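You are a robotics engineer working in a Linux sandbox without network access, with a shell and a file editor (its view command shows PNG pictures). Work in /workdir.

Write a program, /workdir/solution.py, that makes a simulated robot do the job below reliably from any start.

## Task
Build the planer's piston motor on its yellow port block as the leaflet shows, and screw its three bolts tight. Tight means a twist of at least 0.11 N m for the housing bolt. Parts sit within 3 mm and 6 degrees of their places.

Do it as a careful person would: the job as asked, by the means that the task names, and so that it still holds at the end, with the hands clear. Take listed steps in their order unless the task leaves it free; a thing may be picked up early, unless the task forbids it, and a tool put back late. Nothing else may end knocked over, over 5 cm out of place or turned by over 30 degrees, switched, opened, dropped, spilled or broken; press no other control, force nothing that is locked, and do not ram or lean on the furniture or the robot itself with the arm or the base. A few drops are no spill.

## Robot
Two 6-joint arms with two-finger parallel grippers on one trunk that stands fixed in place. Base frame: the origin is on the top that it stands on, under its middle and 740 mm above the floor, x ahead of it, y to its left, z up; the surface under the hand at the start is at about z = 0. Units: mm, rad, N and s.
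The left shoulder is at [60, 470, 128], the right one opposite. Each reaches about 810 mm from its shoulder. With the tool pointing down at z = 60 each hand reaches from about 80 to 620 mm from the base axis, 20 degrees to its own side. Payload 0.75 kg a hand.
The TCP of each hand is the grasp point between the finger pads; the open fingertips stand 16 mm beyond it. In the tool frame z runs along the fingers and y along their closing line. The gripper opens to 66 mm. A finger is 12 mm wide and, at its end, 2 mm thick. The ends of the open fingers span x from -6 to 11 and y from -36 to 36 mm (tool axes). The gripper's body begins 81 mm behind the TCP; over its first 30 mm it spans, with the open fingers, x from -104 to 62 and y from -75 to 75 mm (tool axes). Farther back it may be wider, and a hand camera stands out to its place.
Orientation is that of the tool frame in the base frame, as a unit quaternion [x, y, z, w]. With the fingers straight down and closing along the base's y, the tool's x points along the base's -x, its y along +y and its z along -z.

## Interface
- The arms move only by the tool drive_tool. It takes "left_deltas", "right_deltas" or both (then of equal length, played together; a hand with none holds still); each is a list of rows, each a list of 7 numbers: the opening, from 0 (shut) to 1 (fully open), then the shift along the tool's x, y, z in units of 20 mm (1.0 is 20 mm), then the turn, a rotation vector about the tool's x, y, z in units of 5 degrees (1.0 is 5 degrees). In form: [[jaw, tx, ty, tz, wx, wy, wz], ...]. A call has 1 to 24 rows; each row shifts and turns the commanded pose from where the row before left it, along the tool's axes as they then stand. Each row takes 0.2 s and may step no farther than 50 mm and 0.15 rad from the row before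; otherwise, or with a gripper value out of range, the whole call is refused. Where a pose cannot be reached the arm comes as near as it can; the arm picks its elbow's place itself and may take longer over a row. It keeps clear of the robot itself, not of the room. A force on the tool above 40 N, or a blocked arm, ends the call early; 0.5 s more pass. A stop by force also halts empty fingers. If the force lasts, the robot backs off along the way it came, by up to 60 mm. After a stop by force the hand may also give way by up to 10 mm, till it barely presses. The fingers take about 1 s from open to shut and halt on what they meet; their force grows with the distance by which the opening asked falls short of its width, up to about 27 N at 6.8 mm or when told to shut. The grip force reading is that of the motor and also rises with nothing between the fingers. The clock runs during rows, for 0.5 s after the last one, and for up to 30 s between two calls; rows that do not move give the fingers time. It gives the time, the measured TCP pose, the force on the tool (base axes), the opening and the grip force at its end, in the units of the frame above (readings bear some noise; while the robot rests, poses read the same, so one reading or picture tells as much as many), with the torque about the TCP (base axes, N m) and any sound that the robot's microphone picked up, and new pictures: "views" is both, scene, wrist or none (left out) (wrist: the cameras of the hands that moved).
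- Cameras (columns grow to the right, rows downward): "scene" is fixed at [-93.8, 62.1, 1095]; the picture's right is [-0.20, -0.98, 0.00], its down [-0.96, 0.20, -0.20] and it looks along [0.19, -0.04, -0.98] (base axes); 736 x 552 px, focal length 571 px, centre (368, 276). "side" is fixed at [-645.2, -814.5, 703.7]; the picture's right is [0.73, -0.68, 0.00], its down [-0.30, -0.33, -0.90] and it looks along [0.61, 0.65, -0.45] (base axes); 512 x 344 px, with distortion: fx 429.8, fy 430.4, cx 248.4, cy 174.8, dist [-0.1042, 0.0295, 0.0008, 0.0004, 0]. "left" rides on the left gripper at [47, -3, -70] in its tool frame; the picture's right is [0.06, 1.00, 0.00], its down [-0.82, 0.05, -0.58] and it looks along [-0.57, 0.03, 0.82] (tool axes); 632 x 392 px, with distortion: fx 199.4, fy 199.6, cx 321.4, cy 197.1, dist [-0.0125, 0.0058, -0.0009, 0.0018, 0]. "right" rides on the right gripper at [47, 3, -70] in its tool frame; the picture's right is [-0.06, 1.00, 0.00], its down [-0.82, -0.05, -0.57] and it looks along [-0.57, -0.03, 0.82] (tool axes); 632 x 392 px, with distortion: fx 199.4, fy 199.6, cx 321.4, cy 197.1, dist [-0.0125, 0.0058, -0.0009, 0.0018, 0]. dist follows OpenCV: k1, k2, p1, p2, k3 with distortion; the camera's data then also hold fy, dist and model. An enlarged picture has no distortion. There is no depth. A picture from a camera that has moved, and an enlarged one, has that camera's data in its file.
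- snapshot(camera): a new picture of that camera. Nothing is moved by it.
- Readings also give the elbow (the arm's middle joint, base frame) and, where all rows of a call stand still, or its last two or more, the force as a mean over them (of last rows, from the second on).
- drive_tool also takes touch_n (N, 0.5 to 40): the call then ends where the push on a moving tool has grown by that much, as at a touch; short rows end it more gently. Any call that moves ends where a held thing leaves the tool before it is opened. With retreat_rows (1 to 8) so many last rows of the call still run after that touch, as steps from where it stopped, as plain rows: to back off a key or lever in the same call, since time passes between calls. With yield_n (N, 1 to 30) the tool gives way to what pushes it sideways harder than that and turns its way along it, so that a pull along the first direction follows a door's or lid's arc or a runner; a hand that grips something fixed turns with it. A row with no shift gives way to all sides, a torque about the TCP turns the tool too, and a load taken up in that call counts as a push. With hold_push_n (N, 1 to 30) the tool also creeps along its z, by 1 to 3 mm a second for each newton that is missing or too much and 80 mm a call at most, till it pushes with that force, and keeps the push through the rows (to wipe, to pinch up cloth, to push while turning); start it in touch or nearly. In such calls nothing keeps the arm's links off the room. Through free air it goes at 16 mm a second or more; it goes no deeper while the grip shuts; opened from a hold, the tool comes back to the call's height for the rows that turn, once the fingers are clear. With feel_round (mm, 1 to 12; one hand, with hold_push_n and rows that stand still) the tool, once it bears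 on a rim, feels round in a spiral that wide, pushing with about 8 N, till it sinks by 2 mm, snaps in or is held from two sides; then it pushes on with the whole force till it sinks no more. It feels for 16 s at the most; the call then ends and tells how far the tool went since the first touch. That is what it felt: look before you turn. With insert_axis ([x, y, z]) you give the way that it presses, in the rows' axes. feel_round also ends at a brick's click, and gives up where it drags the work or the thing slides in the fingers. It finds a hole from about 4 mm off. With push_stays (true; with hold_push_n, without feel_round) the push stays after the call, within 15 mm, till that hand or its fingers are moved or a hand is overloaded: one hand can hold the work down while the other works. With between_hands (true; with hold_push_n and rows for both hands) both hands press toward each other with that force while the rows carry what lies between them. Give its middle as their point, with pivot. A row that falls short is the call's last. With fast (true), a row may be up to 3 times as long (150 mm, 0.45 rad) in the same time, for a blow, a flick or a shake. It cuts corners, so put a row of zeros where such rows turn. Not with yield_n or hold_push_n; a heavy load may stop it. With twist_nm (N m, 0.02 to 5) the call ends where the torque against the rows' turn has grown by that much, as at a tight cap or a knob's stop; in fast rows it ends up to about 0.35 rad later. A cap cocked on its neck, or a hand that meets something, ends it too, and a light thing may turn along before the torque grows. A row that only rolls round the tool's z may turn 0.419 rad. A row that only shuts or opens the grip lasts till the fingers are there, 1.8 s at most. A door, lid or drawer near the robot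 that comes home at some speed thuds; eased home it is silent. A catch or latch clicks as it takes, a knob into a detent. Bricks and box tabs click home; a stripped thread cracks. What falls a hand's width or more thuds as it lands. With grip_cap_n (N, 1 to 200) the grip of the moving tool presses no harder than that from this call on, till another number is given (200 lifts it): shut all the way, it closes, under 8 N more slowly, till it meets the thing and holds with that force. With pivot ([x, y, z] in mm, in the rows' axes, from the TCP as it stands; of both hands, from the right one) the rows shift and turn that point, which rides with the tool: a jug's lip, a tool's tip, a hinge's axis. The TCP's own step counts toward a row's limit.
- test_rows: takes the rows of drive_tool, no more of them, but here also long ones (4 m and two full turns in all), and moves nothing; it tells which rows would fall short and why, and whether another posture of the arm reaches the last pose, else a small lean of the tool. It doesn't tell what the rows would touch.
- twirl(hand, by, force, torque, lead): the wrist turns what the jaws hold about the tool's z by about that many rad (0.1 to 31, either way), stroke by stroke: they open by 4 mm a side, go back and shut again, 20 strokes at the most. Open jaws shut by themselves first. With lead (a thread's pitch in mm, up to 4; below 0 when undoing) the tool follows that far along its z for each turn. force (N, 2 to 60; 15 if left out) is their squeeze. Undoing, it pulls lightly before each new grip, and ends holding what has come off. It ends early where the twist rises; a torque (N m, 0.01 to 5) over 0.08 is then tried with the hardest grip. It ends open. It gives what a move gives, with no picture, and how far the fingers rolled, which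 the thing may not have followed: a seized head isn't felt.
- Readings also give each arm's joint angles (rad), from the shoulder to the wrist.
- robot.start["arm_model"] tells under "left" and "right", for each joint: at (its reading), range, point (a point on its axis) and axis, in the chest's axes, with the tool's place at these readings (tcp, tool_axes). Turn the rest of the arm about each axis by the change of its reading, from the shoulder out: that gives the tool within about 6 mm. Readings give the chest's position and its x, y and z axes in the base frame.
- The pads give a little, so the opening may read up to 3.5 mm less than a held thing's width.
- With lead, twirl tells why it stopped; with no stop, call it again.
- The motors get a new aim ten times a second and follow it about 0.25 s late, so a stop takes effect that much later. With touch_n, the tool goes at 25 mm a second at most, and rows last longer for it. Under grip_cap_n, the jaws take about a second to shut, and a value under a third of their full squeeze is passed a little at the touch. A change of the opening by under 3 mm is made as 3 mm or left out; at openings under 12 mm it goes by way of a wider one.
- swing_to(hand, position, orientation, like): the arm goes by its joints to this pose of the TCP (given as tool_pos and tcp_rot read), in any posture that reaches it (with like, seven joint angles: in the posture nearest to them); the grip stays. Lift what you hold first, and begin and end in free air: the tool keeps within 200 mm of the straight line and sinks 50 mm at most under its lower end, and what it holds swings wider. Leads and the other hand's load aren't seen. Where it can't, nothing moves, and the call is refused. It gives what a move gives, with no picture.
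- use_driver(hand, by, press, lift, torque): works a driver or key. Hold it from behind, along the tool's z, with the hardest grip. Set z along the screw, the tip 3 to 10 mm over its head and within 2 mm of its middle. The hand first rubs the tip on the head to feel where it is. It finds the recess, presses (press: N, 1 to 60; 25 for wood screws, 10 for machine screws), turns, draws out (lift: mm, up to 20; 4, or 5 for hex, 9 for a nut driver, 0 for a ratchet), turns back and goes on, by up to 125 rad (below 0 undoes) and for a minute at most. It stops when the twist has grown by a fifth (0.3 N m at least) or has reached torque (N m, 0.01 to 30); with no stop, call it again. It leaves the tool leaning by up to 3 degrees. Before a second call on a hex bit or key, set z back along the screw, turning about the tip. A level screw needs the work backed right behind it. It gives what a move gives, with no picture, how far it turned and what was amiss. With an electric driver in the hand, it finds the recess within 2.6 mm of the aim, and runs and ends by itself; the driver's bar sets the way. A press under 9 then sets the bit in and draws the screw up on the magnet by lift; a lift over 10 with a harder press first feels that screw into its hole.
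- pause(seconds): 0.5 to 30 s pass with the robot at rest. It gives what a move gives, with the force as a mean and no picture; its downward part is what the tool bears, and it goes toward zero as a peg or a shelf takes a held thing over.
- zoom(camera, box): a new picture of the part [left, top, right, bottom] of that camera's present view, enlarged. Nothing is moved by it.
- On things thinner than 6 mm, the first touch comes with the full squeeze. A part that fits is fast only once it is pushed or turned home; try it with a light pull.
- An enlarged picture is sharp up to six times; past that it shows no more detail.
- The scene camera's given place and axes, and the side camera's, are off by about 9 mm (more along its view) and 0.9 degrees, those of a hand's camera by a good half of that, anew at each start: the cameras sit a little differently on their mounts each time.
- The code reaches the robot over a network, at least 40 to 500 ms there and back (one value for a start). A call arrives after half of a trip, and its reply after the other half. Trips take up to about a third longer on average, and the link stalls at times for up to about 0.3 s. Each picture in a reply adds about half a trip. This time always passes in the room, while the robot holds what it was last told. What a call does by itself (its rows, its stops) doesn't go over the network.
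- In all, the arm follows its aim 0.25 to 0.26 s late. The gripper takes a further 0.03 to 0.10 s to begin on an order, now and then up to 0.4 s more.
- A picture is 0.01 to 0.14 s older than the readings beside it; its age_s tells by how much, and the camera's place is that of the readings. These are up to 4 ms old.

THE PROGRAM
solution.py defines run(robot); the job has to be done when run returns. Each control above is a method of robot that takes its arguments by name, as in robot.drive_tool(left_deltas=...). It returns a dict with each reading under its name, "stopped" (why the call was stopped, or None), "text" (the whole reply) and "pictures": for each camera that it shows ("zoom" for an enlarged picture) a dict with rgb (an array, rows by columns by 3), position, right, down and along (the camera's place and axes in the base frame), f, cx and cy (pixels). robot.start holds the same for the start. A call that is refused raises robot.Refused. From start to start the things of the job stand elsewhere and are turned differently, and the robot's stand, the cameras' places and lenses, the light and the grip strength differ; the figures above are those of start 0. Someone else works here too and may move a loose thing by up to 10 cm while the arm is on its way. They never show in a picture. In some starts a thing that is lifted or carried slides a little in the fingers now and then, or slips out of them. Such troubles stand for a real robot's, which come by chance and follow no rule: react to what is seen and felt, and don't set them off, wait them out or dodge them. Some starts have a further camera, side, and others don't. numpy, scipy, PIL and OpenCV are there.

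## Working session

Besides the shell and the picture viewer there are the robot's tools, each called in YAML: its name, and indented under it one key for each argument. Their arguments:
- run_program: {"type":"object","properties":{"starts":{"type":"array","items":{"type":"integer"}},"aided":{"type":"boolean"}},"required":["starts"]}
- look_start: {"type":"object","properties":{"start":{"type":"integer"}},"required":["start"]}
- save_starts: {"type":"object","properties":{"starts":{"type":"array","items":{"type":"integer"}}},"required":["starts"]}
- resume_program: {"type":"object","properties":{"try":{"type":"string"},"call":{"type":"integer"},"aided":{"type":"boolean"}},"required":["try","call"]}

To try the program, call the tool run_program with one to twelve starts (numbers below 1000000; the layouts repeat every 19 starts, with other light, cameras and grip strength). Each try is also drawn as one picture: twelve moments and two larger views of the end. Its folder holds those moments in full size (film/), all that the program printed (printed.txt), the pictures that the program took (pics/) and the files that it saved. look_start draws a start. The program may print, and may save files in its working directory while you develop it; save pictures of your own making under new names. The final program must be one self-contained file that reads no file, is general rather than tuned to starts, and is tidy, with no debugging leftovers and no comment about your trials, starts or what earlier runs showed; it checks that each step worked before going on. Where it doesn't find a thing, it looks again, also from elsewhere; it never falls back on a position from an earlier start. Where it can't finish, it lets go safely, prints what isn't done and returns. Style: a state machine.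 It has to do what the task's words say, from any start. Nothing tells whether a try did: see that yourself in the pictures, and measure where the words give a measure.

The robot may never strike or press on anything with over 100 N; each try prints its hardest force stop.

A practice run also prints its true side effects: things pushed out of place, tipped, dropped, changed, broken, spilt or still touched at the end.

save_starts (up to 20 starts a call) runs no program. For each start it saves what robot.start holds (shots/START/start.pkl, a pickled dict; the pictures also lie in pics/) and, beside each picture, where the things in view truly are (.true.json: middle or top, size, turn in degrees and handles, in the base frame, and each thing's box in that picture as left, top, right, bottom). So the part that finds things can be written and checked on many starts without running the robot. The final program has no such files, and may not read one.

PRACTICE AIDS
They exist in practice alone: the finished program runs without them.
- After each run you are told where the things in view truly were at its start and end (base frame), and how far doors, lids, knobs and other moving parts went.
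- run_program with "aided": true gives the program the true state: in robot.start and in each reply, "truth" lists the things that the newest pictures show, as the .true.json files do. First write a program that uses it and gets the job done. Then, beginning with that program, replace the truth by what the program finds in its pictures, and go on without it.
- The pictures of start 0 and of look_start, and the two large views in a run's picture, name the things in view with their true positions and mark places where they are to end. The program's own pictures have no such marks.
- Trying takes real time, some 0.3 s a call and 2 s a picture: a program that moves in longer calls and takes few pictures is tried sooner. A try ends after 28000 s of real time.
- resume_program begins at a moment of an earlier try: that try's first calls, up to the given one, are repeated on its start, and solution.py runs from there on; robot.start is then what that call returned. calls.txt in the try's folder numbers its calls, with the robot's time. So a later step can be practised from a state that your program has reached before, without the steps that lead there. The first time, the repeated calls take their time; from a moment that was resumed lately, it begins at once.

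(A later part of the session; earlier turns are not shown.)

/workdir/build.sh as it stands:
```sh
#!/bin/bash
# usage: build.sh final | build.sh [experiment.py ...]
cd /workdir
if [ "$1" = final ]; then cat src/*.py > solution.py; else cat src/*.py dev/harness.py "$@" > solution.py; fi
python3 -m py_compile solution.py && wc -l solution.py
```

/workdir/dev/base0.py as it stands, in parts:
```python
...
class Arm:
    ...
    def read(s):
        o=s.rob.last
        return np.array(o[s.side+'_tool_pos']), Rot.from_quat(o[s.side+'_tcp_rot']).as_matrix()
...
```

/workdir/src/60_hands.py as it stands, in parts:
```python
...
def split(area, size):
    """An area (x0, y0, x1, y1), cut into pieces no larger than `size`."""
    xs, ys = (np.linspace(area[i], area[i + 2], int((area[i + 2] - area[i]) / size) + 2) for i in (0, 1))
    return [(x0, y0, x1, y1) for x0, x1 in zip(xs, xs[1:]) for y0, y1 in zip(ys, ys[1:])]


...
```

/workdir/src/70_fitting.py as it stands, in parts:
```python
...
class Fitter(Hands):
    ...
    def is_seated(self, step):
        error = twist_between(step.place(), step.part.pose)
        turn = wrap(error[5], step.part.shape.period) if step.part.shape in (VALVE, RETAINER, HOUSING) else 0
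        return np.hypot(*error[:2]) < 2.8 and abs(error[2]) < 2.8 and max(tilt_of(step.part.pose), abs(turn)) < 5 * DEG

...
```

```bash
cd /workdir && sed -i 's/in (VALVE, RETAINER, HOUSING) else 0/in (VALVE, BARREL, RETAINER, HOUSING) else 0/' src/70_fitting.py && ./build.sh && wc -l src/* && cat > dev/sum.py <<'E'
import sys,glob,re
for d in sorted(sum([glob.glob('/workdir/runs/'+a+'*') for a in sys.argv[1:]],[])):
    L=open(d+'/notes.txt').read().split('\n'); st=[l for l in L if 'STATE' in l]
    print('==',d.split('/')[-1],st[-1] if st else '', '| pecks',sum('h enter' in l for l in L))
    for l in L:
        if any(k in l for k in('TROUBLE','SLID','SOUND','Traceback','Error')) or ('STOPPED' in l and 'torque grew' not in l): print('   ',l[:190])
E
```

```text
1580 solution.py
  100 src/00_head.py
  133 src/10_shapes.py
   57 src/15_parts.py
  194 src/20_vision.py
   33 src/25_fingers.py
   90 src/30_estimate.py
  239 src/40_arm.py
  137 src/50_sight.py
  144 src/60_hands.py
  126 src/70_fitting.py
  220 src/80_job.py
 1473 total
```

run_program:
  starts: [1,12,13]

```text
start 1: the program ran to its end; ended at 1379 s after 671 calls; force stops 0; side effects: none; picture: runs/025_start1/film.png
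truly, at the start (base frame, mm): valve plate middle [75.0, 145.0, 16.0], turned -70.0 degrees; cylinder barrel middle [180.0, 167.0, 24.0], turned -102.0 degrees; ball guide middle [262.0, 170.0, 7.0], turned -65.0 degrees; piston retainer middle [75.0, 235.0, 15.0], turned -90.0 degrees; motor piston middle [59.0, -169.0, 29.0], turned -90.0 degrees; motor piston middle [59.0, -215.0, 29.0], turned -90.0 degrees; motor piston middle [59.0, -261.0, 29.0], turned -90.0 degrees; motor piston middle [105.0, -169.0, 29.0], turned -90.0 degrees; motor piston middle [105.0, -215.0, 29.0], turned -90.0 degrees; motor piston middle [105.0, -261.0, 29.0], turned -90.0 degrees; motor piston middle [151.0, -169.0, 29.0], turned -90.0 degrees; motor piston middle [151.0, -215.0, 29.0], turned -90.0 degrees; motor piston middle [151.0, -261.0, 29.0], turned -90.0 degrees; drive shaft middle [250.0, -166.0, 58.0], turned -90.0 degrees; thrust plate middle [75.0, 325.0, 16.0], turned -90.0 degrees; motor housing middle [226.0, 285.0, 49.0], turned -89.0 degrees
truly, at the end (base frame, mm): cylinder barrel middle [210.0, 0.0, 77.0], turned -90.0 degrees; ball guide middle [210.0, -1.0, 100.0], turned -59.0 degrees; piston retainer middle [210.0, -1.0, 103.0], turned -90.0 degrees; motor piston middle [199.0, -19.0, 85.0], turned -95.0 degrees; motor piston middle [66.0, -216.0, 34.0], turned -102.0 degrees; motor piston middle [59.0, -261.0, 29.0], turned -90.0 degrees; motor piston middle [199.0, 19.0, 85.0], turned -93.0 degrees; motor piston middle [190.0, 7.0, 85.0], turned -97.0 degrees; motor piston middle [190.0, -8.0, 85.0], turned -94.0 degrees; motor piston middle [232.0, -1.0, 85.0], turned -97.0 degrees; motor piston middle [227.0, 13.0, 85.0], turned -91.0 degrees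; motor piston middle [214.0, 21.0, 85.0], turned -89.0 degrees; drive shaft middle [250.0, -166.0, 58.0], turned -90.0 degrees; thrust plate middle [75.0, 325.0, 16.0], turned -90.0 degrees; motor housing middle [226.0, 285.0, 49.0], turned -89.0 degrees; housing bolt middle [250.0, -212.0, 54.0], turned -90.0 degrees
Trouble: stopped in row 8 (right hand): the held thing left the tool; the commanded pose is now the measured one
Trouble: the piston is nowhere to be seen
Trouble: the piston is nowhere to be seen
Trouble: the piston is nowhere to be seen
Trouble: the piston is nowhere to be seen
Trouble: the piston is nowhere to be seen
Trouble: the piston is nowhere to be seen
Not fitted: piston, piston, drive shaft, thrust plate, motor housing, housing bolt, housing bolt, housing bolt
Bolts not tight: 3
calls 671 wall 1379 cpu 127

start 12: the program ran to its end; ended at 1970 s after 1024 calls; force stops 1, the hardest at 40 N; side effects: none; picture: runs/025_start12/film.png
truly, at the start (base frame, mm): valve plate middle [75.0, 145.0, 16.0], turned -70.0 degrees; cylinder barrel middle [162.0, 155.0, 24.0], turned -85.0 degrees; ball guide middle [320.0, 139.0, 7.0], turned -119.0 degrees; piston retainer middle [75.0, 235.0, 15.0], turned -90.0 degrees; motor piston middle [59.0, -169.0, 29.0], turned -90.0 degrees; motor piston middle [59.0, -215.0, 29.0], turned -90.0 degrees; motor piston middle [59.0, -261.0, 29.0], turned -90.0 degrees; motor piston middle [105.0, -169.0, 29.0], turned -90.0 degrees; motor piston middle [105.0, -215.0, 29.0], turned -90.0 degrees; motor piston middle [105.0, -261.0, 29.0], turned -90.0 degrees; motor piston middle [151.0, -169.0, 29.0], turned -90.0 degrees; motor piston middle [151.0, -215.0, 29.0], turned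 -90.0 degrees; motor piston middle [151.0, -261.0, 29.0], turned -90.0 degrees; drive shaft middle [250.0, -166.0, 58.0], turned -90.0 degrees; thrust plate middle [75.0, 325.0, 16.0], turned -90.0 degrees; motor housing middle [283.0, 315.0, 49.0], turned -48.0 degrees
truly, at the end (base frame, mm): valve plate middle [210.0, 0.0, 51.0], turned -90.0 degrees; cylinder barrel middle [210.0, 0.0, 77.0], turned -90.0 degrees; ball guide middle [211.0, 0.0, 100.0], turned -120.0 degrees; piston retainer middle [210.0, 0.0, 103.0], turned -90.0 degrees; motor piston middle [214.0, 21.0, 85.0], turned -90.0 degrees; motor piston middle [227.0, 14.0, 85.0], turned -93.0 degrees; motor piston middle [232.0, 0.0, 85.0], turned -98.0 degrees; motor piston middle [190.0, -7.0, 85.0], turned -95.0 degrees; motor piston middle [190.0, 7.0, 85.0], turned -96.0 degrees; motor piston middle [200.0, 19.0, 85.0], turned -94.0 degrees; motor piston middle [226.0, -14.0, 85.0], turned -96.0 degrees; motor piston middle [214.0, -21.0, 85.0], turned -89.0 degrees; motor piston middle [199.0, -19.0, 85.0], turned -96.0 degrees; drive shaft middle [210.0, 0.0, 108.0], turned -92.0 degrees; thrust plate middle [210.0, 0.0, 112.0], turned -87.0 degrees; motor housing middle [218.0, 0.0, 93.0], turned -89.0 degrees
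Trouble: stopped in row 6 (right hand): the force on the tool passed its limit at 40 N (the readings are from after the stop); the commanded pose is now the measured one
Trouble: the housing bolt is held up
The motor is built and its bolts are tight.
calls 1024 wall 2323 cpu 207

start 13: the program ran to its end; ended at 2092 s after 1030 calls; force stops 0; side effects: none; picture: runs/025_start13/film.png
truly, at the start (base frame, mm): valve plate middle [75.0, 145.0, 16.0], turned -70.0 degrees; cylinder barrel middle [200.0, 166.0, 24.0], turned -98.0 degrees; ball guide middle [350.0, 127.0, 7.0], turned -95.0 degrees; piston retainer middle [75.0, 235.0, 15.0], turned -90.0 degrees; motor piston middle [59.0, -169.0, 29.0], turned -90.0 degrees; motor piston middle [59.0, -215.0, 29.0], turned -90.0 degrees; motor piston middle [59.0, -261.0, 29.0], turned -90.0 degrees; motor piston middle [105.0, -169.0, 29.0], turned -90.0 degrees; motor piston middle [105.0, -215.0, 29.0], turned -90.0 degrees; motor piston middle [105.0, -261.0, 29.0], turned -90.0 degrees; motor piston middle [151.0, -169.0, 29.0], turned -90.0 degrees; motor piston middle [151.0, -215.0, 29.0], turned -90.0 degrees; motor piston middle [151.0, -261.0, 29.0], turned -90.0 degrees; drive shaft middle [250.0, -166.0, 58.0], turned -90.0 degrees; thrust plate middle [75.0, 325.0, 16.0], turned -90.0 degrees; motor housing middle [295.0, 317.0, 49.0], turned -103.0 degrees
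truly, at the end (base frame, mm): valve plate middle [210.0, 0.0, 51.0], turned -92.0 degrees; cylinder barrel middle [210.0, 0.0, 77.0], turned -85.0 degrees; ball guide middle [210.0, 0.0, 100.0], turned -95.0 degrees; piston retainer middle [210.0, 0.0, 103.0], turned -85.0 degrees; motor piston middle [201.0, -19.0, 85.0], turned -98.0 degrees; motor piston middle [215.0, -21.0, 85.0], turned -88.0 degrees; motor piston middle [227.0, -13.0, 85.0], turned -91.0 degrees; motor piston middle [198.0, 18.0, 85.0], turned -96.0 degrees; motor piston middle [189.0, 6.0, 85.0], turned -95.0 degrees; motor piston middle [190.0, -9.0, 85.0], turned -100.0 degrees; motor piston middle [231.0, 2.0, 85.0], turned -98.0 degrees; motor piston middle [225.0, 15.0, 85.0], turned -103.0 degrees; motor piston middle [212.0, 22.0, 85.0], turned -109.0 degrees; drive shaft middle [210.0, 0.0, 108.0], turned -87.0 degrees; thrust plate middle [210.0, -1.0, 112.0], turned -90.0 degrees; motor housing middle [218.0, 0.0, 93.0], turned -90.0 degrees
Trouble: stopped in row 6 (right hand): the held thing left the tool; the commanded pose is now the measured one
The motor is built and its bolts are tight.
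calls 1030 wall 2665 cpu 208
```

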